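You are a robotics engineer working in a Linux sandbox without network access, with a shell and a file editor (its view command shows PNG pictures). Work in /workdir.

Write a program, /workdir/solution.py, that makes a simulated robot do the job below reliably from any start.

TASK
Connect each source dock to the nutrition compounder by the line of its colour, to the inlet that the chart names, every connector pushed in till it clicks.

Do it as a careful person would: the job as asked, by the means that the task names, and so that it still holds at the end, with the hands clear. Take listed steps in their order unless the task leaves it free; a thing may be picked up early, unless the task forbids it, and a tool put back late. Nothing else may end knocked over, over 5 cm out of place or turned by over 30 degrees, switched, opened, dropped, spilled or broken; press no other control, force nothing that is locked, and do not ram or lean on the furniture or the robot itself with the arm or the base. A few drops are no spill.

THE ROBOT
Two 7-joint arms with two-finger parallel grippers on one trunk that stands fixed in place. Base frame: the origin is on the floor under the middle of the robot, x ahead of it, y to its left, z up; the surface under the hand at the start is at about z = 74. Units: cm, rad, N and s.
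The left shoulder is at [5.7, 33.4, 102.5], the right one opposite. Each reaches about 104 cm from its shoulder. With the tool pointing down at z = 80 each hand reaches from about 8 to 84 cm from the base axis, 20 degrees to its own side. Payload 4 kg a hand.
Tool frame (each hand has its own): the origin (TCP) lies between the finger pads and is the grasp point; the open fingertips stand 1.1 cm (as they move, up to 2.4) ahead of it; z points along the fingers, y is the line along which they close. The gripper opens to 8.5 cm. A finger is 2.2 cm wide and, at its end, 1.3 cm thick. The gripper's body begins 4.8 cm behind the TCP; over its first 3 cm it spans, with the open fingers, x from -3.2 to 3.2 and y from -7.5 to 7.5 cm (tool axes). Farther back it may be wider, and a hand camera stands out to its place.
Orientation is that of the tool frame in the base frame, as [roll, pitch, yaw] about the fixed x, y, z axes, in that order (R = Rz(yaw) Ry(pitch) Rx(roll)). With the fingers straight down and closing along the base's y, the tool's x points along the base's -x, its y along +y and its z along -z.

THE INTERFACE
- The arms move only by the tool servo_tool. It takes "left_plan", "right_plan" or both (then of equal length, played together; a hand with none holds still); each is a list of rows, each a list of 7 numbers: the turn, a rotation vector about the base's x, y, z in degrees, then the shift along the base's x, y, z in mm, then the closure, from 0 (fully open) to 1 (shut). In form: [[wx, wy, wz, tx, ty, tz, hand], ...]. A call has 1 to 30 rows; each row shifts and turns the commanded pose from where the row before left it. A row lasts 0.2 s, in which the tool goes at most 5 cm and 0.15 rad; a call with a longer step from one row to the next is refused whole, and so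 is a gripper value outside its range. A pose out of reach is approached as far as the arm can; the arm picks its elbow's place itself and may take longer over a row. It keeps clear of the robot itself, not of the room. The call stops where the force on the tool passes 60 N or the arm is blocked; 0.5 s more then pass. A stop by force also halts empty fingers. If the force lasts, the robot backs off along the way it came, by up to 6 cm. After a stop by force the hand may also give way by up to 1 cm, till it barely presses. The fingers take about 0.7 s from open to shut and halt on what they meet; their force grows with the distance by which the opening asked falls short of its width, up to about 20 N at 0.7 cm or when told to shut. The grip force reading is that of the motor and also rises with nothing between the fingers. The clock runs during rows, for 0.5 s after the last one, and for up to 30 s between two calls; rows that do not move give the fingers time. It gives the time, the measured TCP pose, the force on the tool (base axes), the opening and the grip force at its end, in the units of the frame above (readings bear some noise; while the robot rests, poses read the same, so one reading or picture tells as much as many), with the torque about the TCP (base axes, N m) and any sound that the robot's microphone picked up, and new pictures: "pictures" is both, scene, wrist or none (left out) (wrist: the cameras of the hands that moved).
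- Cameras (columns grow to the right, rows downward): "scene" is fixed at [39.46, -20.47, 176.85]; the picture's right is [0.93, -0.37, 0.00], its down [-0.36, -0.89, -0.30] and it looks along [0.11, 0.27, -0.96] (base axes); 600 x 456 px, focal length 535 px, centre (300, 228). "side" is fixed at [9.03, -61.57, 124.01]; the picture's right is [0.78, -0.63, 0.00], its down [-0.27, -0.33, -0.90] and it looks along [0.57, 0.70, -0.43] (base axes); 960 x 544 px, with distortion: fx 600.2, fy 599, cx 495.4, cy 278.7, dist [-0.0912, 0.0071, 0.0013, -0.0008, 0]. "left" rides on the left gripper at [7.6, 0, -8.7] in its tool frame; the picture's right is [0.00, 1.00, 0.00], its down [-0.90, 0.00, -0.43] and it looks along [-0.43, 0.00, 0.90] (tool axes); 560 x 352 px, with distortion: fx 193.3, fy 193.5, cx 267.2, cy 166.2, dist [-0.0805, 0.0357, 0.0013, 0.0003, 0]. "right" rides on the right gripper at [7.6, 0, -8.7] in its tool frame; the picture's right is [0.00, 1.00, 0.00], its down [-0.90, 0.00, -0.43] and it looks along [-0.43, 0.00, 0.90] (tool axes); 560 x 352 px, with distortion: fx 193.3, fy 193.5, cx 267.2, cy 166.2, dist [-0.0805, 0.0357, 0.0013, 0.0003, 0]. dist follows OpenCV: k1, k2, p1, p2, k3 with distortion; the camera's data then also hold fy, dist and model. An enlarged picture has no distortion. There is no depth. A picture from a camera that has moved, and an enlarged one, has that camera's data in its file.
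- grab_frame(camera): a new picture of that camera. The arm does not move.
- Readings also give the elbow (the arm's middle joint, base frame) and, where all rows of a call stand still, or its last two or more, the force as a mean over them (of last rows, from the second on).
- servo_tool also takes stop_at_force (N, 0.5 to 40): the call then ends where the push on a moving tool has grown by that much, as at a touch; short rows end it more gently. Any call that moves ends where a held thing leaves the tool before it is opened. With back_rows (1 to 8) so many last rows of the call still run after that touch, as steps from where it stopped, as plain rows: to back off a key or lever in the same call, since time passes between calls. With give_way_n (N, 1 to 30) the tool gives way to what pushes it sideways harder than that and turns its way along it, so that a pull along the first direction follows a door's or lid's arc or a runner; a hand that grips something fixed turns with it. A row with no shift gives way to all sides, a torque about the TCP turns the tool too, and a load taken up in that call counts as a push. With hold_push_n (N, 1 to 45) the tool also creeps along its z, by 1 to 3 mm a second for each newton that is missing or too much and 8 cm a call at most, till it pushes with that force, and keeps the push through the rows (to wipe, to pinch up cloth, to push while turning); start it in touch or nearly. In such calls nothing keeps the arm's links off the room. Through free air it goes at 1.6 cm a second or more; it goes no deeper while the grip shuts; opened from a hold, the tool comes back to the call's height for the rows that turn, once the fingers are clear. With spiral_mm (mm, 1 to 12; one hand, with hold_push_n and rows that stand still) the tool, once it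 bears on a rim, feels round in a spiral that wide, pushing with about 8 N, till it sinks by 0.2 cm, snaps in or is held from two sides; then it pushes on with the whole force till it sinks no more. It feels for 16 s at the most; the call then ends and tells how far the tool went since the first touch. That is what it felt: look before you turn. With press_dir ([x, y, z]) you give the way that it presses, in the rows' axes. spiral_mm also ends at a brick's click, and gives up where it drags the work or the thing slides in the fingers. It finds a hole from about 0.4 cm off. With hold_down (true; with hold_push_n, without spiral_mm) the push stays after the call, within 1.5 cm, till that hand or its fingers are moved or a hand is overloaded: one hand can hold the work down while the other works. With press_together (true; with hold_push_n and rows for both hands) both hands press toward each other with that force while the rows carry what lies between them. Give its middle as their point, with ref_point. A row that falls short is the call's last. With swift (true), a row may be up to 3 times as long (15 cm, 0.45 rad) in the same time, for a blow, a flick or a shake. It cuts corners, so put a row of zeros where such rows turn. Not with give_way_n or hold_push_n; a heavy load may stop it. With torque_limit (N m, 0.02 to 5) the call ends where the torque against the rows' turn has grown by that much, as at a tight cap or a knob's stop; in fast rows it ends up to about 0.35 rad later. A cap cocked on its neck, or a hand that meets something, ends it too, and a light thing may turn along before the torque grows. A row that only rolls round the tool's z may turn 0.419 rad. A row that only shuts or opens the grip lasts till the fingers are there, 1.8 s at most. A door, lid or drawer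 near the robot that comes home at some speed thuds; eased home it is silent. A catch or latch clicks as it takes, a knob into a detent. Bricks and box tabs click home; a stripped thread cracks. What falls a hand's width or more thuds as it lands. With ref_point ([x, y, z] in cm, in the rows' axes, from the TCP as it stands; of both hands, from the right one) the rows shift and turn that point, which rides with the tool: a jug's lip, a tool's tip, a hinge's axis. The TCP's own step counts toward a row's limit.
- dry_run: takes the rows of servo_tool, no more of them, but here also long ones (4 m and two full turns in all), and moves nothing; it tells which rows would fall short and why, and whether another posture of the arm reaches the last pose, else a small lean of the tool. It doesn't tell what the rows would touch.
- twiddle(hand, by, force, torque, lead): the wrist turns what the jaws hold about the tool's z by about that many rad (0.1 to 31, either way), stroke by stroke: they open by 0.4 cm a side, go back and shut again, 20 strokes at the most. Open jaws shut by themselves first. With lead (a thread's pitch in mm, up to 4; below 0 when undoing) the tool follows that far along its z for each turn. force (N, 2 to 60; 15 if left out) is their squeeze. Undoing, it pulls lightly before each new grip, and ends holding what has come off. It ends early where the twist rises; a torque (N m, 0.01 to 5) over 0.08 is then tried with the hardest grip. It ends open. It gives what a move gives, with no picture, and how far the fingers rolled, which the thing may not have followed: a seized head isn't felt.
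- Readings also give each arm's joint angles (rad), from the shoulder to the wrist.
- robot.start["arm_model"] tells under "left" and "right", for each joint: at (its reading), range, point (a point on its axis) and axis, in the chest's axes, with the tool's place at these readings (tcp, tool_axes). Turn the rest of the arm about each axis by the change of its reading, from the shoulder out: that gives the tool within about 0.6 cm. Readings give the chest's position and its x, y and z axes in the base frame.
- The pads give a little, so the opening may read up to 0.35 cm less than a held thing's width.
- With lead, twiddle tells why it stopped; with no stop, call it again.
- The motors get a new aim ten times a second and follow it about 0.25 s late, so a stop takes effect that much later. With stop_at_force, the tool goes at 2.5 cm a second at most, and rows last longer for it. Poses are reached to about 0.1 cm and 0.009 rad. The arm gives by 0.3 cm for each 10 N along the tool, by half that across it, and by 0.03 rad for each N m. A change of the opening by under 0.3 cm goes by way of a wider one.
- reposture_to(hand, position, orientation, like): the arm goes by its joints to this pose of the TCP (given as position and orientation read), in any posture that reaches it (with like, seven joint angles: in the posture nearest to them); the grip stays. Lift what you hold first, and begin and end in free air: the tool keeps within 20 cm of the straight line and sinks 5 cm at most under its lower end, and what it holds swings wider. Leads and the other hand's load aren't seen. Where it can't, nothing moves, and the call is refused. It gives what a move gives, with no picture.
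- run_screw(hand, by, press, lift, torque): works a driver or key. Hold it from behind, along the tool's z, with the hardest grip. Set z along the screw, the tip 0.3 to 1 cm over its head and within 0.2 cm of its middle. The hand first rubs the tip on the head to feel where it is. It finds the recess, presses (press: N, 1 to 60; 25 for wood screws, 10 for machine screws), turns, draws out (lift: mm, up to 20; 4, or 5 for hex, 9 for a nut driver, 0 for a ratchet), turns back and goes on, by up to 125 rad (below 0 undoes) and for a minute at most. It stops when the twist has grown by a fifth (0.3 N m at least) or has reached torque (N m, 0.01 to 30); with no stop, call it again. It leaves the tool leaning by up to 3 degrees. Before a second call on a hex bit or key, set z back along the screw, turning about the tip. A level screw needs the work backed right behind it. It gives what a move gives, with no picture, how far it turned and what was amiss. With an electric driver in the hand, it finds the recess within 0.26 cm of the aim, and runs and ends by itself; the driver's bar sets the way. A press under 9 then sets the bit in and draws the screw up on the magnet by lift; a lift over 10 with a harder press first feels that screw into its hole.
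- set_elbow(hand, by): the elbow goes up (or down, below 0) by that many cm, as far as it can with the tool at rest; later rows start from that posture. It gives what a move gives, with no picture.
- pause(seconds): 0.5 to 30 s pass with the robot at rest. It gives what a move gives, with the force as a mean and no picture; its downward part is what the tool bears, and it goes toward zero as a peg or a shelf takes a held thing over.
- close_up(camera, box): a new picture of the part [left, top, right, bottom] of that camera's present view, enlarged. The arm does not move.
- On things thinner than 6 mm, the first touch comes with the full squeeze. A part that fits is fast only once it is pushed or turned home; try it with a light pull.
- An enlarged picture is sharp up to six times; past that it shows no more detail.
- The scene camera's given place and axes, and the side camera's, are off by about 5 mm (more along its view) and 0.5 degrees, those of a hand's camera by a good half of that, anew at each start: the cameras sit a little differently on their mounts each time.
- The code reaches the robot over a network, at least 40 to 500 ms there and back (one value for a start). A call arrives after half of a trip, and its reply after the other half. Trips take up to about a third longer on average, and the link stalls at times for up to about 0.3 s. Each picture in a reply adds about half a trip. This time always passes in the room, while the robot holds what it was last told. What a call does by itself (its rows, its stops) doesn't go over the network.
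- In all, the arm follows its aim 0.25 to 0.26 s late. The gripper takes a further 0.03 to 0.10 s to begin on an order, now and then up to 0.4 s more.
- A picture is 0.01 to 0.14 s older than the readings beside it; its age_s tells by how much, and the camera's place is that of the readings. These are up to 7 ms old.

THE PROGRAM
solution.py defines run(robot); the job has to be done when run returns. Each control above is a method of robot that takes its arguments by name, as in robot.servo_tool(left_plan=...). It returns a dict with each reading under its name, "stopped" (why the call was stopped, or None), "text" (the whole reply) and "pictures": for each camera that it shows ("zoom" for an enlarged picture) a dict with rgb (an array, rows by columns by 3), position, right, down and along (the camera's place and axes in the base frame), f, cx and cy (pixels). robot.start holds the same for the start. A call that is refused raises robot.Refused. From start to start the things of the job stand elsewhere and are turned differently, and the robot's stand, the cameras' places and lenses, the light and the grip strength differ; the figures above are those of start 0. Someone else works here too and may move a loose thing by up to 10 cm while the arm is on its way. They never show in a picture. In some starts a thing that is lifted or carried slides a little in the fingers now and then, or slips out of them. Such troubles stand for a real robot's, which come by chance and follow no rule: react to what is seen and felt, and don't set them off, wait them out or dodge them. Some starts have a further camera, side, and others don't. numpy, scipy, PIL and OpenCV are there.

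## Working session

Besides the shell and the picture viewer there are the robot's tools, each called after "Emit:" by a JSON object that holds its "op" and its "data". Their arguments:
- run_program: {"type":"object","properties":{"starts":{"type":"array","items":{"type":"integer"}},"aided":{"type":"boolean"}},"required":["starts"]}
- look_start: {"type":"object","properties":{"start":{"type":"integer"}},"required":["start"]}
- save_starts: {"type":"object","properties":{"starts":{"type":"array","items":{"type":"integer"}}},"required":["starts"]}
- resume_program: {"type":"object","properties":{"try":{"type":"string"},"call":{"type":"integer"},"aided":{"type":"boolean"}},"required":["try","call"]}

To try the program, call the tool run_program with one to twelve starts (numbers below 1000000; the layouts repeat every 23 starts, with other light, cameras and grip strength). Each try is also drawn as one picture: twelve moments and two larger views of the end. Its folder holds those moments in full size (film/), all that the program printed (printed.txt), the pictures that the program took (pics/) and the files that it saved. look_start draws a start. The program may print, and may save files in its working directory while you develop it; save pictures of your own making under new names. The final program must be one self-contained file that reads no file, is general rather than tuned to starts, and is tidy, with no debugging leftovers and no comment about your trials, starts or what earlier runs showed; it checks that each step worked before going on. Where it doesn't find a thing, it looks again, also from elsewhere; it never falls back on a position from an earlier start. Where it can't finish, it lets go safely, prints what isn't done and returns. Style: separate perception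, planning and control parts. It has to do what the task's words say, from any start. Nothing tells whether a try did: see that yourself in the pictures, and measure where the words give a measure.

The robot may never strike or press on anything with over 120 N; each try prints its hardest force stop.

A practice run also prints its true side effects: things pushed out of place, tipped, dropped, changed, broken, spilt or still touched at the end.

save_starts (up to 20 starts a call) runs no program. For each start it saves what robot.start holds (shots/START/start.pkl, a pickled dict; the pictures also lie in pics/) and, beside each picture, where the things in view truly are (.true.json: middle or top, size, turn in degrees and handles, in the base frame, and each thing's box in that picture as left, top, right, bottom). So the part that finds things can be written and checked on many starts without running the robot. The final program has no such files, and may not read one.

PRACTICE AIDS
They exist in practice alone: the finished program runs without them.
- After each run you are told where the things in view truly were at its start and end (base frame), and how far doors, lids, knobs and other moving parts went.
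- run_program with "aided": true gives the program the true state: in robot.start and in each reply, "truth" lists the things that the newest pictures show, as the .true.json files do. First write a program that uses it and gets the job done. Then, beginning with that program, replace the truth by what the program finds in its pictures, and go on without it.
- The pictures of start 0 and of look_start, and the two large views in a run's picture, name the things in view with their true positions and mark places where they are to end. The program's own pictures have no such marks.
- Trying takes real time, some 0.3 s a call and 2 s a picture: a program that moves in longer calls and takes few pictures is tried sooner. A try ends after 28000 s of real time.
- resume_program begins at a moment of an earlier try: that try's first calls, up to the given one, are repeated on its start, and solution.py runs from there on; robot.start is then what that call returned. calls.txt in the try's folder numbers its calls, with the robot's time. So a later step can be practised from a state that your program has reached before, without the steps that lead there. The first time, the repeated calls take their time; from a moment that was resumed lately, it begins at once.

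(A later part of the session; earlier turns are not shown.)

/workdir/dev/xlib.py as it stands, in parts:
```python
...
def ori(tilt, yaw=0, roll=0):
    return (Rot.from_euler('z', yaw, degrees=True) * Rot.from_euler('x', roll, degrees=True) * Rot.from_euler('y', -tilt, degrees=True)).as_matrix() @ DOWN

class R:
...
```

Emit:
{"op": "run_program", "data": {"starts": [19,13], "aided": true}}

```text
start 19: the program crashed; ended at 229 s after 150 calls; force stops 0; side effects: none; picture: runs/010_start19/film.png
truly, at the start (base frame, cm): yellow line middle [51.7, -4.9, 74.3]; yellow connector middle [59.2, 6.0, 74.7], turned -66.0 degrees; yellow connector middle [64.9, -6.8, 74.7], turned -66.0 degrees; red line middle [50.7, 46.8, 74.3]; red connector middle [63.3, 51.1, 74.7], turned -103.0 degrees; red connector middle [60.1, 37.4, 74.7], turned -103.0 degrees; green line middle [59.7, -20.3, 74.3]; green connector middle [70.2, -12.2, 74.7], turned -84.0 degrees; green connector middle [71.7, -26.1, 74.7], turned -84.0 degrees; blue line middle [56.9, 21.8, 74.3]; blue connector middle [67.7, 29.6, 74.7], turned -86.0 degrees; blue connector middle [68.7, 15.6, 74.7], turned -86.0 degrees; saline bottle middle [76.2, -7.0, 87.9], turned -90.0 degrees; glucose bottle middle [76.3, 27.0, 87.9], turned -90.0 degrees; amino acid bottle middle [76.3, 35.5, 87.9], turned -90.0 degrees; sterile water bottle middle [76.2, -15.5, 87.9], turned -90.0 degrees
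truly, at the end (base frame, cm): yellow line middle [51.7, -4.9, 74.3]; yellow connector middle [59.2, 6.0, 74.7], turned -66.0 degrees; yellow connector middle [64.9, -6.8, 74.7], turned -66.0 degrees; red line middle [50.7, 46.8, 74.3]; red connector middle [63.3, 51.1, 74.7], turned -103.0 degrees; red connector middle [60.1, 37.4, 74.7], turned -103.0 degrees; green line middle [59.7, -20.3, 74.3]; green connector middle [70.2, -12.2, 74.7], turned -84.0 degrees; green connector middle [71.7, -26.1, 74.7], turned -84.0 degrees; blue line middle [56.9, 21.8, 74.3]; blue connector middle [67.7, 29.6, 74.7], turned -86.0 degrees; blue connector middle [68.7, 15.6, 74.7], turned -86.0 degrees; saline bottle middle [76.2, -7.0, 87.9], turned -90.0 degrees; glucose bottle middle [76.3, 27.0, 87.9], turned -90.0 degrees; sterile water bottle middle [76.2, -15.5, 87.9], turned -90.0 degrees; amino acid bottle middle [76.3, 35.5, 87.9], turned -90.0 degrees
2] T [0.0, -0.02, 0.0] open 0.02 25.8 stop None t 186.1 [] []
[3.06, -1.239, 1.789, 1.665, 1.25, 1.332, 0.051]
   T [('line', [51.7, -4.9, 74.3], 0, None, 74.7), ('ctor', [59.2, 6.0, 74.7], 24.0, 90, None), ('ctor', [64.9, -6.8, 74.7], 24.0, 90, None)]
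   T [('line', [51.7, -4.9, 74.3], 0, None, 74.7), ('ctor', [59.2, 6.0, 74.7], 24.0, 90, None), ('ctor', [64.9, -6.8, 74.7], 24.0, 90, None)]
   T [('line', [51.7, -4.9, 74.3], 0, None, 74.7), ('ctor', [59.2, 6.0, 74.7], 24.0, 90, None), ('ctor', [64.9, -6.8, 74.7], 24.0, 90, None)]
   T [('line', [51.7, -4.9, 74.3], 0, None, 74.7), ('ctor', [59.2, 6.0, 74.7], 24.0, 90, None), ('ctor', [64.9, -6.8, 74.7], 24.0, 90, None)]
   T [('line', [51.7, -4.9, 74.3], 0, None, 74.7), ('ctor', [59.2, 6.0, 74.7], 24.0, 90, None), ('ctor', [64.9, -6.8, 74.7], 24.0, 90, None)]
   T [('line', [51.7, -4.9, 74.3], 0, None, 74.7), ('ctor', [59.2, 6.0, 74.7], 24.0, 90, None), ('ctor', [64.9, -6.8, 74.7], 24.0, 90, None)]
yellow left [27.88, 65.59, 79.81] F [0.5, -0.5, -0.1] T [0.0, 0.0, 0.01] open 4.25 0.1 stop None t 206.5 [] []
[1.328, -1.276, 1.607, 2.044, 1.319, 1.408, 1.775]
   T [('line', [51.7, -4.9, 74.3], 0, None, 74.7), ('ctor', [59.2, 6.0, 74.7], 24.0, 90, None), ('ctor', [64.9, -6.8, 74.7], 24.0, 90, None)]
   T [('line', [50.7, 46.8, 74.3], 0, None, 74.7), ('ctor', [63.3, 51.1, 74.7], -13.0, 90, None), ('ctor', [60.1, 37.4, 74.7], -13.0, 90, None)]
red left [57.38, 49.77, 77.85] F [-1.2, 0.7, -1.1] T [0.0, 0.03, 0.01] open 0.0 24.0 stop None t 220.1 [] []
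[1.972, -1.548, 1.48, 1.834, 1.665, 1.368, 2.841]
   T [('line', [50.7, 46.8, 74.3], 0, None, 74.7), ('ctor', [63.3, 51.1, 74.7], -13.0, 90, None), ('ctor', [60.1, 37.4, 74.7], -13.0, 90, None)]
Traceback (most recent call last):
  File "solution.py", line 64, in run
    o=r.step(h,d,-w*.7,still=2)
  File "/workdir/dev/xlib2.py", line 9, in step
    s.last=s.r.servo_tool(**{h+'_plan':[list(map(float,r)) for r in rows]},**kw)
           ~~~~~~~~~~~~~~^^^^^^^^^^^^^^^^^^^^^^^^^^^^^^^^^^^^^^^^^^^^^^^^^^^^^^^
Refused: row 1 steps farther than a row can; nothing moved

start 13: the program crashed; ended at 223 s after 150 calls; force stops 0; side effects: none; picture: runs/010_start13/film.png
truly, at the start (base frame, cm): yellow line middle [49.3, 2.1, 74.4]; yellow connector middle [57.7, 12.6, 74.8], turned -69.0 degrees; yellow connector middle [62.3, -0.8, 74.7], turned -71.0 degrees; red line middle [42.5, 22.3, 74.4]; red connector middle [53.5, 31.6, 74.7], turned -76.0 degrees; red connector middle [53.8, 15.6, 74.8], turned -87.0 degrees; green line middle [64.1, -27.8, 74.3]; green connector middle [70.5, -16.2, 74.7], turned -60.0 degrees; green connector middle [77.4, -28.3, 74.7], turned -60.0 degrees; blue line middle [54.3, 16.1, 74.3]; blue connector middle [67.5, 17.8, 74.7], turned -114.0 degrees; blue connector middle [61.6, 5.0, 74.7], turned -115.0 degrees; amino acid bottle middle [76.3, 30.5, 87.9], turned -90.0 degrees; saline bottle middle [76.2, -12.0, 87.9], turned -90.0 degrees; glucose bottle middle [76.3, 22.0, 87.9], turned -90.0 degrees; sterile water bottle middle [76.2, -20.5, 87.9], turned -90.0 degrees
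truly, at the end (base frame, cm): yellow line middle [49.3, 2.1, 74.4]; yellow connector middle [57.7, 12.6, 74.8], turned -69.0 degrees; yellow connector middle [62.3, -0.8, 74.7], turned -71.0 degrees; red line middle [42.5, 22.3, 74.4]; red connector middle [53.5, 31.6, 74.7], turned -76.0 degrees; red connector middle [53.8, 15.6, 74.8], turned -87.0 degrees; green line middle [64.1, -27.8, 74.3]; green connector middle [70.5, -16.2, 74.7], turned -60.0 degrees; green connector middle [77.4, -28.3, 74.7], turned -60.0 degrees; blue line middle [54.3, 16.1, 74.3]; blue connector middle [67.5, 17.8, 74.7], turned -114.0 degrees; blue connector middle [61.6, 5.0, 74.7], turned -115.0 degrees; saline bottle middle [76.2, -12.0, 87.9], turned -90.0 degrees; glucose bottle middle [76.3, 22.0, 87.9], turned -90.0 degrees; sterile water bottle middle [76.2, -20.5, 87.9], turned -90.0 degrees; amino acid bottle middle [76.3, 30.5, 87.9], turned -90.0 degrees
-0.2] T [-0.01, 0.0, -0.03] open 0.0 20.2 stop None t 181.5 [] []
[3.061, -1.215, 1.613, 1.721, 1.232, 1.471, -0.293]
   T [('line', [49.3, 2.1, 74.4], 0, None, 75.0), ('ctor', [57.7, 12.6, 74.8], 21.0, 87, None), ('ctor', [62.3, -0.8, 74.7], 19.0, 90, None)]
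   T [('line', [49.3, 2.1, 74.4], 0, None, 75.0), ('ctor', [57.7, 12.6, 74.8], 21.0, 87, None), ('ctor', [62.3, -0.8, 74.7], 19.0, 90, None)]
   T [('line', [49.3, 2.1, 74.4], 0, None, 75.0), ('ctor', [57.7, 12.6, 74.8], 21.0, 87, None), ('ctor', [62.3, -0.8, 74.7], 19.0, 90, None)]
   T [('line', [49.3, 2.1, 74.4], 0, None, 75.0), ('ctor', [57.7, 12.6, 74.8], 21.0, 87, None), ('ctor', [62.3, -0.8, 74.7], 19.0, 90, None)]
   T [('line', [49.3, 2.1, 74.4], 0, None, 75.0), ('ctor', [57.7, 12.6, 74.8], 21.0, 87, None), ('ctor', [62.3, -0.8, 74.7], 19.0, 90, None)]
   T [('line', [49.3, 2.1, 74.4], 0, None, 75.0), ('ctor', [57.7, 12.6, 74.8], 21.0, 87, None), ('ctor', [62.3, -0.8, 74.7], 19.0, 90, None)]
yellow left [26.37, 52.08, 82.29] F [0.0, 0.2, -0.1] T [0.03, 0.01, -0.03] open 4.24 0.1 stop None t 201.5 [] []
[1.44, -1.211, 1.438, 2.372, 1.215, 1.391, 0.988]
   T [('line', [49.3, 2.1, 74.4], 0, None, 75.0), ('ctor', [57.7, 12.6, 74.8], 21.0, 87, None), ('ctor', [62.3, -0.8, 74.7], 19.0, 90, None)]
   T [('line', [42.5, 22.3, 74.4], 0, None, 74.9), ('ctor', [53.5, 31.6, 74.7], 14.0, 90, None), ('ctor', [53.8, 15.6, 74.8], 3.0, 88, None)]
red left [51.78, 18.49, 81.8] F [0.4, -0.2, 0.1] T [0.01, 0.01, 0.02] open 0.01 19.2 stop None t 216.5 [] []
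[2.745, -0.963, 1.93, 2.028, 1.456, 1.023, 1.6]
   T [('line', [42.5, 22.3, 74.4], 0, None, 74.9), ('ctor', [53.5, 31.6, 74.7], 14.0, 90, None), ('ctor', [53.8, 15.6, 74.8], 3.0, 88, None)]
Traceback (most recent call last):
  File "solution.py", line 64, in run
    o=r.step(h,d,-w*.7,still=2)
  File "/workdir/dev/xlib2.py", line 9, in step
    s.last=s.r.servo_tool(**{h+'_plan':[list(map(float,r)) for r in rows]},**kw)
           ~~~~~~~~~~~~~~^^^^^^^^^^^^^^^^^^^^^^^^^^^^^^^^^^^^^^^^^^^^^^^^^^^^^^^
Refused: row 1 steps farther than a row can; nothing moved
```

```bash
cd /workdir; grep -v '^   T' runs/010_start19/printed.txt | cut -c1-420 | head -30
```

```text
left q [-0.188, 0.737, -0.848, 2.227, 2.133, 0.883, 0.86] None (array([ 0.05415947,  0.        , -0.21218254]), array([-0.00398034,  0.00538704,  0.00164871]))
left q [-0.548, 0.681, -0.775, 2.178, 2.377, 0.284, 1.244] None (array([-0.00902745, -0.02003704, -0.10333366]), array([ 3.08529447e-03,  6.61993202e-05, -3.41008974e-03]))
left q [0.103, 0.859, -0.806, 2.204, 2.049, 1.382, 0.552] None (array([-0.0467751 , -0.02193599,  0.02513207]), array([ 0.00099752, -0.00046816, -0.00185579]))
left q [0.086, 0.792, -0.777, 2.07, 1.819, 1.213, 1.265] None (array([ 0.07415947,  0.06128014, -0.08505798]), array([-0.00153215, -0.0008569 , -0.00264105]))
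left q [-0.497, 0.874, -1.094, 2.215, 2.311, 0.728, 0.761] None (array([0.06066305, 0.07197664, 0.07674516]), array([-0.00130745, -0.00146853, -0.00350789]))
right q [3.06, -1.154, 1.651, 1.997, 1.888, 1.567, 1.201] None (array([-2.09584053, -5.43      ,  2.47781746]), array([ 0.00278556,  0.08039319, -0.00115382]))
right q [2.698, -1.216, 1.517, 2.091, 1.81, 1.288, 1.768] None (array([-2.07902745, -5.48996296,  2.58666634]), array([-0.02880171,  0.07488793, -0.00044937]))
right q [3.063, -1.183, 1.655, 2.066, 1.983, 1.669, 1.147] None (array([-2.2767751 , -8.24806401,  1.23513207]), array([0.00337794, 0.21807692, 0.24092573]))
right q [3.058, -1.157, 1.648, 1.958, 1.843, 1.641, 1.421] None (array([-2.52584053, -7.62128014,  1.59494202]), array([0.24794103, 0.11936027, 0.04731048]))
right q [2.672, -1.489, 1.431, 2.232, 2.225, 1.244, 1.115] None (array([-2.57933695, -7.65197664,  1.58674516]), array([0.25033516, 0.04987227, 0.10520448]))
left q [-1.23, 0.717, -1.756, 1.204, 0.771, 1.962, 2.916] None (array([-0.07,  0.07,  0.06]), array([-0.00359424, -0.00199714, -0.00159624]))
right q [2.644, -0.604, 1.415, 1.297, 0.442, 1.703, 1.953] None (array([-2.62, -7.68,  1.59]), array([ 0.24285855,  0.08619408, -0.10575988]))
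left q [-0.44, 0.637, -0.764, 0.74, 0.429, 2.051, 3.061] None (array([-5.53,  5.33, -0.11]), array([-0.00148374, -0.09080059,  0.00193364]))
right q [2.909, -0.653, 2.32, 0.726, 0.134, 2.046, 2.566] None (array([-6.81, -4.16,  1.55]), array([ 0.21348583,  0.0137268 , -0.15688955]))
left q [-0.784, -0.086, -0.873, 1.546, -0.052, 1.559, 3.047] None (array([-5.44,  5.31, -0.01]), array([ 0.00575396, -0.09198963,  0.00384737]))
right q [1.302, -0.267, 1.295, 1.499, 0.014, 1.717, 3.028] None (array([-6.84, -3.95,  1.79]), array([ 0.24372998,  0.01624746, -0.09851338]))
{'stopped': None, 'text': 'left hand would fall short: row 1, 2, 3 (row 1: joint 1 at its end (1 is at the shoulder); short by 17.0 cm and 0.0 rad; no clear posture reaches the last pose from here)', 'left hand would fall short': 'row 1, 2, 3 (row 1: joint 1 at its end (1 is at the shoulder); short by 17.0 cm and 0.0 rad; no clear posture reaches the last pose from here)', 'truth': [{'name': 'yellow line', 'centre': 
red left [39.24, 53.77, 76.48] F [-1.3, 0.4, 4.7] T [-0.04, 0.05, 0.02] open 0.0 24.8 stop None t 76.7 [] []
[2.096, -0.763, 2.452, 2.122, 1.075, 0.6, 1.347]
red left [28.64, 25.74, 77.8] F [-0.1, 0.1, -0.4] T [0.02, -0.01, 0.0] open 4.26 0.0 stop None t 95.2 [] []
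[3.049, -0.515, 2.742, 2.527, 0.939, 0.239, 0.389]
green right [46.87, -25.07, 77.78] F [1.0, 0.3, -0.3] T [0.0, -0.01, 0.0] open 0.02 26.7 stop None t 111.1 [] []
[3.044, -0.616, 2.826, 2.211, 1.115, 0.206, 0.354]
green right [20.13, -9.91, 78.24] F [0.0, -0.4, -1.6] T [0.0, 0.01, 0.01] open 4.33 0.1 stop None t 132.3 [] []
[1.609, 0.518, 0.435, 2.529, 0.312, 0.056, -0.075]
blue right [43.95, 17.31, 77.68] F [-0.4, 0.8, -0.6] T [0.03, 0.02, 0.01] open 0.0 26.9 stop None t 150.5 [] []
[1.491, 1.134, 1.014, 1.337, -0.881, 0.965, 1.103]
blue right [28.01, -37.79, 91.46] F [0.8, 0.5, -0.9] T [0.0, 0.01, -0.01] open 4.29 0.1 stop None t 169.9 [] []
[2.559, 0.168, 3.061, 2.532, -0.244, 0.576, 2.162]
yellow left [47.21, 4.22, 79.02] F [0.1, -1.0, -0.2] T [0.0, -0.02, 0.0] open 0.02 25.8 stop None t 186.1 [] []
```

```bash
cd /workdir; ls; ls dev runs; cat dev/xlib.py dev/xlib2.py; cat solution.py | head -150
```

```text
dev
pics
runs
shots
solution.py
start0
dev:
__pycache__
m.png
m2.png
mont.py
outline.py
sheet.py
sheet0.png
sheet1.png
sheet2.png
sheet3.png
table.py
tri.py
truths.py
xlib.py
xlib2.py

runs:
003_start0
004_start0
005_start0
005_start1
006_start0
007_start0
008_start0
009_start0
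010_start13
010_start19
import numpy as np, os, time, pickle, sys
from scipy.spatial.transform import Rotation as Rot

DOWN = np.diag([-1.0, 1.0, -1.0])
def ori(tilt, yaw=0, roll=0):
    return (Rot.from_euler('z', yaw, degrees=True) * Rot.from_euler('x', roll, degrees=True) * Rot.from_euler('y', -tilt, degrees=True)).as_matrix() @ DOWN

class R:
    def __init__(s, robot):
        s.r = robot; s.last = robot.start; s.grip = {'left': 0, 'right': 0}; s.log=[]
    def pose(s, h):
        return np.array(s.last[h + '_position']), Rot.from_euler('xyz', s.last[h + '_orientation']).as_matrix()
    def show(s,h,tag=''):
        o=s.last
        extra=[l for l in o['text'].split('\n') if not l.startswith(('left_','right_','chest','time','left joints','right joints'))]
        print(tag,h,o[h+'_position'],'F',o[h+'_ft_force'],'T',o[h+'_torque'],'open',o[h+'_opening'],o[h+'_grasp_force'],'stop',o['stopped'],'t',o['time'],extra, [k for k in o if not k.startswith(('left','right','chest','time','text','stopped','truth','pictures'))])
    def rows(s,h,rows,**kw):
        s.last = s.r.servo_tool(**{h + '_plan': [list(map(float, r)) for r in rows]}, **kw); s.show(h,'rows'); s.log.append(s.last); return s.last
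    def move(s, h, p, Rm=None, grip=None, step=4.0, **kw):
        p0, R0 = s.pose(h)
        if Rm is None: Rm = R0
        if grip is not None: s.grip[h] = grip
        w = Rot.from_matrix(Rm @ R0.T).as_rotvec(); d = np.array(p) - p0
        n = int(max(1, np.ceil(np.linalg.norm(d) / step), np.ceil(np.linalg.norm(w) / 0.12)))
        rows = [[*np.degrees(w / n), *(d * 10 / n), s.grip[h]]] * n
        s.last = s.r.servo_tool(**{h + '_plan': [list(map(float, r)) for r in rows]}, **kw)
        s.log.append(s.last)
        p1, R1 = s.pose(h)
        s.show(h,'move'); print('      err', np.round(p1 - p, 2), np.round(np.degrees(Rot.from_matrix(R1 @ Rm.T).as_rotvec()), 2), 'q', s.last[h + '_joint angles'])
        return s.last
    def close(s,h,g,**kw):
        s.grip[h]=g
        return s.rows(h,[[0,0,0,0,0,0,g]],**kw)
    def zoom(s, cam, P, mag=6, pic=None):
        if cam in ('left','right'):
            p,Rm=s.pose(cam); pic=dict(f=193.3,cx=267.2,cy=166.2,rgb=np.zeros((352,560)))
            pic.update(position=p+Rm@[7.6,0,-8.7],right=Rm[:,1],down=Rm@[-.902,0,-.4315],along=Rm@[-.4315,0,.902])
        else: pic=s.r.start['pictures'][cam]
        v = np.array(P) - pic['position']
        u = pic['cx'] + pic['f'] * (v @ pic['right']) / (v @ pic['along']); w = pic['cy'] + pic['f'] * (v @ pic['down']) / (v @ pic['along'])
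        H, W = pic['rgb'].shape[:2]
        u=np.clip(u,W/mag/2,W-W/mag/2); w=np.clip(w,H/mag/2,H-H/mag/2)
        box = [int(u - W / mag / 2), int(w - H / mag / 2), int(u + W / mag / 2), int(w + H / mag / 2)]
        z = s.r.close_up(camera=cam, box=box)
        z['cam']=cam; z['reading']={k:v for k,v in s.last.items() if k!='pictures'}; s.log.append(z)
        return z
    def truth(s,c):
        t=s.r.grab_frame(camera='scene').get('truth',[])
        for x in t:
            if x['name'].startswith(c): print('   ',x)
        return t
    def save(s): pickle.dump(s.log,open('log.pkl','wb'))
from xlib import *
class C(R):
    "tracks the commanded pose"
    def __init__(s,robot):
        R.__init__(s,robot); s.cmd={h:s.pose(h) for h in ('left','right')}
    def step(s,h,d,w=(0,0,0),n=1,still=0,**kw):
        d=np.array(d,float); w=np.array(w,float)
        rows=[[*np.degrees(w/n),*(d*10/n),s.grip[h]]]*n+[[0,0,0,0,0,0,s.grip[h]]]*still
        s.last=s.r.servo_tool(**{h+'_plan':[list(map(float,r)) for r in rows]},**kw)
        p,Rm=s.cmd[h]; s.cmd[h]=(p+d,Rot.from_rotvec(w).as_matrix()@Rm)
        if s.last['stopped']: s.cmd[h]=s.pose(h)
        return s.last
    def go(s,h,p,O,grip=None,step=4,**kw):
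        if grip is not None: s.grip[h]=grip
        p0,R0=s.cmd[h]; w=Rot.from_matrix(O@R0.T).as_rotvec(); d=np.array(p)-p0
        n=int(max(1,np.ceil(np.linalg.norm(d)/step),np.ceil(np.linalg.norm(w)/.12)))
        return s.step(h,d,w,n,**kw)
    def err(s,h,p,O):
        p1,R1=s.pose(h); return p1-p, Rot.from_matrix(R1@O.T).as_rotvec()
import sys; sys.path.insert(0,'/workdir/dev')
from xlib2 import *
CAM=np.array([7.6,0,-8.7])
def T(r,col):
    t=r.r.grab_frame(camera='scene')['truth']
    print('   T',[(x['name'][-4:],x['centre'],x.get('yaw',-90)+90,x.get('tilt'),x.get('top_z')) for x in t if x['name'].startswith(col)])
    return [x for x in t if x['name']==col+' connector']
def tag(r,name):
    r.log[-1]['tag']=name
def box(r,h,b,name):
    z=r.r.close_up(camera=h,box=b); z['cam']=h; z['tag']=name; z['reading']={k:v for k,v in r.last.items() if k!='pictures'}; r.log.append(z)
def run(robot):
    r=C(robot)
    b={t['name']:t['centre'][1] for t in robot.start['truth'] if 'bottle' in t['name']}
    y0=b['glucose bottle']-17 if 'glucose bottle' in b else b['saline bottle']+17
    sg={'left':1,'right':-1}
    for h,s in sg.items():
        r.go(h,[48,18*s,104],ori(35)); box(r,h,[0,0,560,352],'first')
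    r.go('right',[42,-40,106],ori(10))
    for h,s in sg.items():
        for cam,o in [([46,y0+s*10,88],ori(45)),([47,y0+s*20,88],ori(38,-s*22)),([47,y0+s*6,87],ori(58,s*15,s*0)),([47,y0+s*10,89],ori(45,0,s*25)),([47,y0+s*8,89],ori(42,0,-s*20))]:
            r.go(h,np.array(cam)-o@CAM,o); print(h,'q',r.last[h+'_joint angles'],r.last['stopped'],r.err(h,*r.cmd[h]))
            r.zoom(h,[71,y0+s*9.5,79],1.9); tag(r,'cal')
        o=ori(48); r.go(h,np.array([48,y0+s*4,100])-o@CAM,o); r.zoom(h,[92,y0,88],3); tag(r,'chart')
        r.go(h,[42,s*40,106],ori(10))
    for (xl,yl,tl),(xr,yr,tr) in [((42,42,0),(42,-12,0)),((58,26,-15),(58,-26,-15)),((42,12,0),(42,-42,0))]:
        for h,(x,y,t) in (('left',(xl,yl,tl)),('right',(xr,yr,tr))):
            r.go(h,[x,y0+y,116],ori(t)); print(h,'q',r.last[h+'_joint angles'],r.last['stopped'],r.err(h,*r.cmd[h]))
        for h in sg: box(r,h,[107,0,427,201],'survey')
    r.save()
    for h,s in sg.items(): r.go(h,[42,s*42,106],ori(0))
    d=robot.dry_run(left_plan=[[0,0,0,100,-600,-200,0],[0,0,-120,0,0,0,0],[0,0,0,400,-300,0,0]]); print(d)
    spot={'red':16,'green':-16,'yellow':44,'blue':-44}
    for col in ['red','green','blue','yellow']:
        cs=T(r,col); c=np.array([x['centre'] for x in cs]); v=c[0]-c[1]; yaw=(np.degrees(np.arctan2(v[1],v[0]))+180)%180-90
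        a=np.array([np.cos(np.radians(yaw)),np.sin(np.radians(yaw)),0]); g=c.mean(0)-17.3*a; g[2]=76.35
        s=np.sign(spot[col]); h='left' if s>0 else 'right'; O=ori(0,yaw+90*s)
        r.go(h,g+[0,0,20],O,grip=.5); r.go(h,g+[0,0,3],O,pictures='wrist'); r.go(h,g-[0,0,.3],O,stop_at_force=4); r.grip[h]=1; r.step(h,[0,0,0]); r.show(h,col); print(r.last[h+'_joint angles'])
        for dz in (6,12,18,24):
            r.go(h,g+[0,0,dz]+a*dz*.3,O,step=2); T(r,col)
        O=ori(0,90*s); p=np.array([27,y0+spot[col],76.6])
        r.go(h,p+[10,0,24],O,step=3); T(r,col)
        r.go(h,p+[8,0,12],O,step=2); T(r,col)
        r.go(h,p+[4,0,3],O,step=2); r.go(h,p,O,step=2); r.grip[h]=.5; r.step(h,[0,0,0]); r.show(h,col); print(r.last[h+'_joint angles']); r.go(h,p+[0,0,20],O); T(r,col)
        r.go(h,[42,s*50,106],ori(0))
    S={'yellow':(y0+2.2,y0+25.5),'red':(y0-2.2,y0+17),'green':(y0+6.6,y0-17),'blue':(y0-6.6,y0-25.5)}
    for col in ['red','green','blue','yellow']:
        s=np.sign(spot[col]); h='left' if s>0 else 'right'
        for k in range(2):
            cs=[x for x in T(r,col) if x['centre'][2]<77.5]
            t=min(cs,key=lambda x:s*x['centre'][1]); c=np.array(t['centre']); yaw=t['yaw']+90; tilt=18
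            th=np.radians(tilt); a=np.array([np.cos(np.radians(yaw)),np.sin(np.radians(yaw)),0]); O=ori(tilt,yaw)
            g=c-a*1.3; g[2]=74+2.35*np.cos(th)+1.1*np.sin(th)
            r.go(h,g+[0,0,18],O,grip=0.68); r.go(h,g+[0,0,4],O); r.zoom(h,c,4); tag(r,'pre '+col)
            r.go(h,g+[0,0,-.3],O,stop_at_force=4,step=.5); r.grip[h]=1; r.step(h,[0,0,0]); r.show(h,col); print(r.last[h+'_joint angles'])
            r.step(h,[0,0,8],n=4)
            O=ori(tilt); r.go(h,[61,S[col][k],84],O,step=2); r.zoom(h,r.pose(h)[0]+[1,0,-1.8],6); tag(r,'held '+col)
            p,Rm=r.pose(h); t=min(T(r,col),key=lambda x:np.linalg.norm(x['centre']-p)); r.log[-1]['held']=t; loc=Rm.T@(t['centre']-p)
            O=ori(tilt-(t['tilt']-90)); P=np.array([70.1,S[col][k],79])-O@loc
            r.go(h,P-[1.8,0,0],O,step=2)
            for i in range(20):
                e,w=r.err(h,P,O); F=np.array(r.last[h+'_ft_force'])
                d=-(e-F/30); d[0]=0.0 if i==0 else (.5 if i==1 else .2)
                o=r.step(h,d,-w*.7,still=2)
                if o.get('heard') or o[h+'_ft_force'][0]<-19: print('push',i,o.get('heard'),o[h+'_ft_force']); break
            r.step(h,[.2,0,0]); r.step(h,[-.7,0,0]); r.grip[h]=.68; r.step(h,[0,0,0]); r.cmd[h]=r.pose(h)
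            r.go(h,P+[-2,0,5],O); r.go(h,P+[-10,0,16],O)
        r.go(h,[42,s*50,106],ori(0))
    T(r,'')
    for (xl,yl,tl),(xr,yr,tr) in [((42,42,0),(42,-12,0)),((58,26,-15),(58,-26,-15)),((42,12,0),(42,-42,0))]:
        for h,(x,y,t) in (('left',(xl,yl,tl)),('right',(xr,yr,tr))):
            r.go(h,[x,y0+y,116],ori(t),grip=0)
        for h in sg: box(r,h,[107,0,427,201],'survey2')
    r.save()
```

View /workdir/start0/pics/000_scene.png

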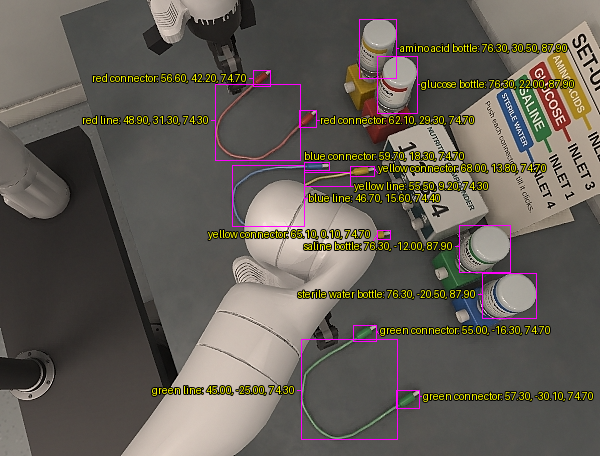

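```bash
cd /workdir; python3 -c "
import pickle,json
s=pickle.load(open('shots/0/start.pkl','rb'))
print([k for k in s]); print(json.dumps(s['arm_model']))
print({k:(v if k!='rgb' else v.shape) for k,v in s['pictures']['left'].items()})
"; cat dev/table.py dev/truths.py dev/mont.py; python3 dev/table.py | cut -c1-250 | head -60
```

```text
['stopped', 'text', 'time', 'left_position', 'left_orientation', 'left_ft_force', 'left_torque', 'left_opening', 'left_grasp_force', 'left_joint angles', 'left_elbow', 'right_position', 'right_orientation', 'right_ft_force', 'right_torque', 'right_opening', 'right_grasp_force', 'right_joint angles', 'right_elbow', 'chest position', 'chest axes', 'pictures', 'arm_model']
{"left": {"at": [-0.66113, 0.54821, -1.30987, 1.50203, 0.52936, 1.49522, 2.49111], "range": [[-3.05433, 3.05433], [-2.19911, 2.19911], [-3.05433, 3.05433], [0.03491, 2.53073], [-3.05433, 3.05433], [-2.04204, 2.04204], [-3.05433, 3.05433]], "point": [[6.0, 33.0, -12.84], [5.67, 33.42, 0.0], [13.93, 40.66, 17.96], [22.27, 46.94, 36.23], [38.5, 33.9, 34.98], [46.89, 27.49, 34.18], [46.88, 27.48, 17.43]], "axis": [[0.0, 0.0, -1.0], [-0.6141, 0.7893, 0.0], [0.4113, 0.32, 0.8535], [0.4924, 0.7099, -0.5035], [0.7935, -0.6039, -0.0755], [0.6056, 0.7957, 0.0001], [0.0, 0.0001, -1.0]], "slides": [false, false, false, false, false, false, false], "tcp": [46.88, 27.48, 3.23], "tool_axes": [[-1.0, 0.0001, 0.0], [0.0001, 1.0, 0.0001], [0.0, 0.0001, -1.0]]}, "right": {"at": [0.13753, 0.403, -0.58311, 1.42489, 0.22166, 1.37933, 2.41588], "range": [[-3.05433, 3.05433], [-2.19911, 2.19911], [-3.05433, 3.05433], [0.03491, 2.53073], [-3.05433, 3.05433], [-2.04204, 2.04204], [-3.05433, 3.05433]], "point": [[6.0, -33.0, -12.84], [6.07, -33.53, 0.0], [14.33, -33.03, 19.35], [22.11, -31.42, 38.84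], [37.02, -17.36, 35.02], [44.79, -10.44, 33.0], [44.78, -10.42, 16.26]], "axis": [[0.0, 0.0, 1.0], [-0.1371, 0.9906, 0.0], [-0.3884, -0.0538, -0.9199], [-0.6162, 0.7575, 0.2159], [-0.7344, -0.6516, 0.1902], [-0.6637, 0.748, 0.0001], [0.0, -0.0001, 1.0]], "slides": [false, false, false, false, false, false, false], "tcp": [44.78, -10.42, 2.05], "tool_axes": [[-1.0, 0.0, 0.0], [0.0, 1.0, 0.0001], [0.0, 0.0001, -1.0]]}}
{'position': array([ 39.3 ,  27.53, 114.4 ]), 'right': array([-9.e-04,  1.e+00, -2.e-04]), 'down': array([9.021e-01, 9.000e-04, 4.315e-01]), 'along': array([ 4.315e-01,  1.000e-04, -9.021e-01]), 'f': 193.3, 'cx': 267.2, 'cy': 166.2, 'fy': 193.5, 'dist': array([-0.0805,  0.0357,  0.0013,  0.0003,  0.    ]), 'model': 'radial', 'age_s': 0.024, 'rgb': (352, 560, 3)}
import pickle,numpy as np,cv2
out=[]
for s in [0,7,19,20,22,15]:
    p=pickle.load(open(f'shots/{s}/start.pkl','rb'))['pictures']['scene']
    X,Y=np.meshgrid(np.arange(115,10,-.25),np.arange(80,-80,-.25),indexing='ij')
    V=np.stack([X,Y,X*0+74],-1)-p['position']
    u=p['cx']+p['f']*(V@p['right'])/(V@p['along']); v=p['cy']+p['f']*(V@p['down'])/(V@p['along'])
    im=cv2.remap(p['rgb'],u.astype('f4'),v.astype('f4'),1)[:,:,::-1].copy()
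    for x in range(20,115,10): cv2.line(im,(0,int((115-x)*4)),(20,int((115-x)*4)),(0,255,255)); cv2.putText(im,str(x),(22,int((115-x)*4)+4),0,.4,(0,255,255))
    for y in range(-70,80,10): cv2.putText(im,str(y),(int((80-y)*4)-8,12),0,.35,(0,255,255)); cv2.line(im,(int((80-y)*4),14),(int((80-y)*4),24),(0,255,255))
    out.append(im)
cv2.imwrite('dev/m2.png',np.vstack([np.hstack(out[:3]),np.hstack(out[3:])]))
import json,glob
for s in range(23):
    T={}
    for f in glob.glob(f'shots/{s}/pics/*.true.json'):
        for t in json.load(open(f))['things']:
            T[(t['name'],tuple(t['centre']))]=t
    b=[t for t in T.values() if 'bottle' in t['name']]
    print(s,' '.join(f"{t['name'][:3]}{t['centre']}{t['yaw']:.0f}" for t in sorted(b,key=lambda t:t['name'])))
    print('    ',' '.join(f"{t['name'][0]}({t['centre'][0]:.0f},{t['centre'][1]:.0f},{t['centre'][2]},{t['yaw']+90:.0f},{t['tilt']})" for t in sorted(T.values(),key=lambda t:t['name']) if 'conn' in t['name']))
print(set(t['name'] for t in T.values()))
import sys, cv2, numpy as np, glob, os
out=sys.argv[1]; cols=int(sys.argv[2]); fs=sys.argv[3:]
W,H=560,352
if 'CELL' in os.environ: W,H=map(int,os.environ['CELL'].split('x'))
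ims=[]
for f in fs:
    im=cv2.imread(f); s=min(W/im.shape[1],H/im.shape[0]); im=cv2.resize(im,None,fx=s,fy=s,interpolation=cv2.INTER_AREA if s<1 else cv2.INTER_CUBIC)
    c=np.zeros((H,W,3),np.uint8); c[:im.shape[0],:im.shape[1]]=im[:H,:W]
    cv2.putText(c,os.path.basename(f)[:-4],(3,14),0,.5,(0,255,255),1); ims.append(c)
while len(ims)%cols: ims.append(ims[0]*0)
cv2.imwrite(out,np.vstack([np.hstack(ims[i:i+cols]) for i in range(0,len(ims),cols)]))
```

View /workdir/start0/pics/000_side.png

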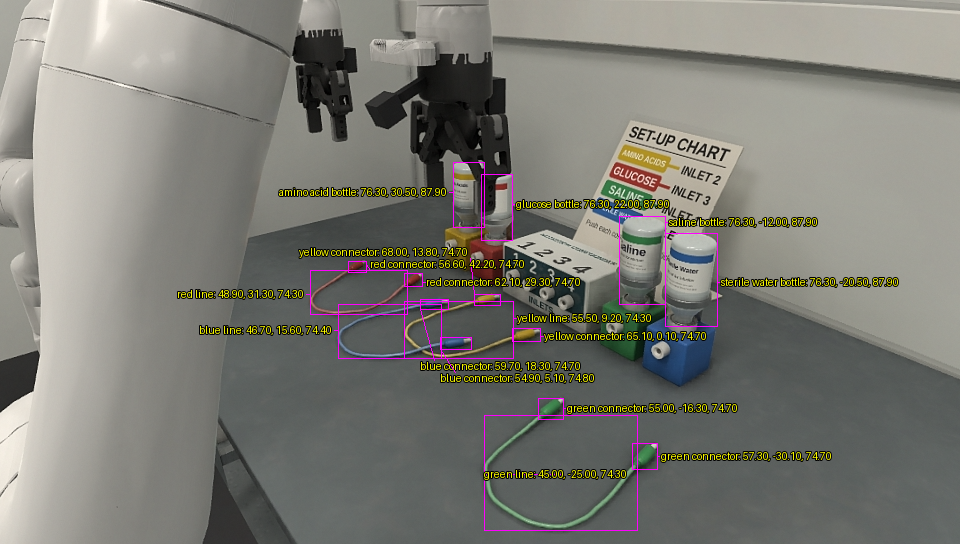

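```bash
cd /workdir; cat > dev/kin.py <<'EOF'
import numpy as np, pickle
from scipy.spatial.transform import Rotation as Rot
from scipy.optimize import least_squares
from xlib import ori
S=pickle.load(open('/workdir/shots/0/start.pkl','rb'))
def fk(h,q,pts=False):
    m=S['arm_model'][h]; R=np.eye(3); t=np.zeros(3); P=[]
    for a,p,d in zip(m['axis'],m['point'],np.array(q)-m['at']):
        a=np.array(a);p=np.array(p); P.append(R@p+t+S['chest position'])
        r=Rot.from_rotvec(a/np.linalg.norm(a)*d).as_matrix(); t=t+R@(p-r@p); R=R@r
    out=R@m['tcp']+t+S['chest position'], R@np.array(m['tool_axes']).T
    return (*out,P) if pts else out
NOM=np.array([-0.26,0.8,-0.8,1.7,1.0,1.1,1.3])
def ik(h,p,O,like=NOM,w=(1,1,1,1,1,1,1)):
    rg=np.array(S['arm_model'][h]['range'])
    def res(q):
        pp,RR=fk(h,q)
        return np.r_[(pp-p)*10,Rot.from_matrix(RR@O.T).as_rotvec()*200,(q-like)*np.array(w)]
    r=least_squares(res,like,bounds=(rg[:,0],rg[:,1]))
    return r.x,np.abs(r.fun[:6]).max()/10
if __name__=='__main__':
    np.set_printoptions(precision=2,suppress=True,linewidth=150)
    for p,o in [((27,6,76.4),(0,90)),((27,54,76.4),(0,90)),((27,26,76.4),(0,90)),((45,-35,76.4),(0,90)),((45,-20,76.4),(0,90)),((45,-20,76.4),(0,-90)),((69,-12,81),(18,0)),((69,-17,81),(18,0)),((69,35,81),(18,0)),((44,60,76.4),(18,0)),((44,60,76.4),(18,-30)),((44,45,76.4),(18,-30)),((44,20,76.4),(18,-30)),((44,0,76.4),(18,-30)),((50,30,76.4),(18,140)),((35,40,105),(25,20)),((45,40,112),(0,90)),((45,10,112),(0,90)),((45,40,112),(25,0)),((45,10,112),(25,0))]:
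        q,e=ik('left',np.array(p),ori(*o)); print(p,o,q,round(e,2),'elbow',fk('left',q,1)[2][3])
EOF
cd dev; python3 kin.py; grep -E "^(left|right) q" ../runs/010_start19/printed.txt | cut -c1-120
```

```text
(27, 6, 76.4) (0, 90) [ 0.57  0.67 -0.46  2.19  0.72  0.43 -0.04] 0.0 elbow [ 28.1   19.57 135.69]
(27, 54, 76.4) (0, 90) [-1.23  0.67 -0.61  2.33  1.02  0.43  1.33] 0.0 elbow [ 13.92  57.58 135.72]
(27, 26, 76.4) (0, 90) [-0.5   1.18 -1.43  2.53  1.43  1.17 -0.4 ] 0.36 elbow [ 39.47  52.56 118.91]
(45, -35, 76.4) (0, 90) [ 1.07  1.49  1.02  0.03 -1.02  1.52  0.53] 1.98 elbow [ 26.92  -3.4  105.51]
(45, -20, 76.4) (0, 90) [ 0.68  1.22 -0.74  0.9   0.74  1.23  0.29] 0.0 elbow [ 37.     8.72 117.35]
(45, -20, 76.4) (0, -90) [ 0.53  1.52 -1.6   1.07  1.61  1.58  3.05] 1.34 elbow [ 42.95  12.98 105.11]
(69, -12, 81) (18, 0) [ 0.52  1.3  -0.83  0.58  1.07  1.26  2.14] 0.0 elbow [ 41.44  13.53 114.15]
(69, -17, 81) (18, 0) [ 0.75  1.46 -0.8   0.03  1.01  1.42  2.36] 0.04 elbow [ 37.22   5.21 107.4 ]
(69, 35, 81) (18, 0) [-0.54  1.06 -0.99  1.49  1.18  0.88  2.37] 0.0 elbow [ 36.8   52.37 123.65]
(44, 60, 76.4) (18, 0) [-1.4   1.   -1.    2.02  1.36  0.58  2.7 ] 0.0 elbow [ 11.28  67.75 125.64]
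(44, 60, 76.4) (18, -30) [-1.52  1.47 -1.54  2.01  1.6   1.22  3.05] 2.24 elbow [  7.16  74.8  107.35]
(44, 45, 76.4) (18, -30) [-1.22  1.02 -1.09  2.19  1.43  0.59  2.84] 0.0 elbow [ 17.42  66.63 125.07]
(44, 20, 76.4) (18, -30) [-0.42  0.95 -1.02  2.29  1.79  0.68  1.73] 0.0 elbow [ 36.54  47.49 127.57]
(44, 0, 76.4) (18, -30) [ 0.15  0.99 -0.96  1.96  1.55  0.8   1.62] 0.0 elbow [ 40.62  28.41 125.99]
(50, 30, 76.4) (18, 140) [-0.09  0.92 -0.45  1.57  0.56  1.08  0.09] 0.0 elbow [ 39.17  36.52 128.16]
(35, 40, 105) (25, 20) [-1.3   0.91 -2.4   2.17  1.01  1.7   1.61] 0.0 elbow [ 13.28  65.2  128.64]
(45, 40, 112) (0, 90) [-0.84  0.31 -0.94  1.38  0.25  1.57  1.5 ] 0.0 elbow [ 13.69  42.86 142.68]
(45, 10, 112) (0, 90) [-0.01  0.48 -0.96  1.19  0.39  1.66  0.71] 0.0 elbow [ 24.98  34.07 140.04]
(45, 40, 112) (25, 0) [-1.26  0.88 -2.22  1.79  1.05  1.61  2.28] 0.0 elbow [ 14.35  63.97 129.77]
(45, 10, 112) (25, 0) [-0.34  0.4  -1.5   1.6   0.81  1.36  1.91] 0.0 elbow [ 20.5   39.26 141.52]
left q [-0.188, 0.737, -0.848, 2.227, 2.133, 0.883, 0.86] None (array([ 0.05415947,  0.        , -0.21218254]), array([-
left q [-0.548, 0.681, -0.775, 2.178, 2.377, 0.284, 1.244] None (array([-0.00902745, -0.02003704, -0.10333366]), array([
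left q [0.103, 0.859, -0.806, 2.204, 2.049, 1.382, 0.552] None (array([-0.0467751 , -0.02193599,  0.02513207]), array([ 
left q [0.086, 0.792, -0.777, 2.07, 1.819, 1.213, 1.265] None (array([ 0.07415947,  0.06128014, -0.08505798]), array([-0
left q [-0.497, 0.874, -1.094, 2.215, 2.311, 0.728, 0.761] None (array([0.06066305, 0.07197664, 0.07674516]), array([-0.
right q [3.06, -1.154, 1.651, 1.997, 1.888, 1.567, 1.201] None (array([-2.09584053, -5.43      ,  2.47781746]), array([ 
right q [2.698, -1.216, 1.517, 2.091, 1.81, 1.288, 1.768] None (array([-2.07902745, -5.48996296,  2.58666634]), array([-
right q [3.063, -1.183, 1.655, 2.066, 1.983, 1.669, 1.147] None (array([-2.2767751 , -8.24806401,  1.23513207]), array([
right q [3.058, -1.157, 1.648, 1.958, 1.843, 1.641, 1.421] None (array([-2.52584053, -7.62128014,  1.59494202]), array([
right q [2.672, -1.489, 1.431, 2.232, 2.225, 1.244, 1.115] None (array([-2.57933695, -7.65197664,  1.58674516]), array([
left q [-1.23, 0.717, -1.756, 1.204, 0.771, 1.962, 2.916] None (array([-0.07,  0.07,  0.06]), array([-0.00359424, -0.001
right q [2.644, -0.604, 1.415, 1.297, 0.442, 1.703, 1.953] None (array([-2.62, -7.68,  1.59]), array([ 0.24285855,  0.08
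left q [-0.44, 0.637, -0.764, 0.74, 0.429, 2.051, 3.061] None (array([-5.53,  5.33, -0.11]), array([-0.00148374, -0.0908
right q [2.909, -0.653, 2.32, 0.726, 0.134, 2.046, 2.566] None (array([-6.81, -4.16,  1.55]), array([ 0.21348583,  0.013
left q [-0.784, -0.086, -0.873, 1.546, -0.052, 1.559, 3.047] None (array([-5.44,  5.31, -0.01]), array([ 0.00575396, -0.
right q [1.302, -0.267, 1.295, 1.499, 0.014, 1.717, 3.028] None (array([-6.84, -3.95,  1.79]), array([ 0.24372998,  0.01
```

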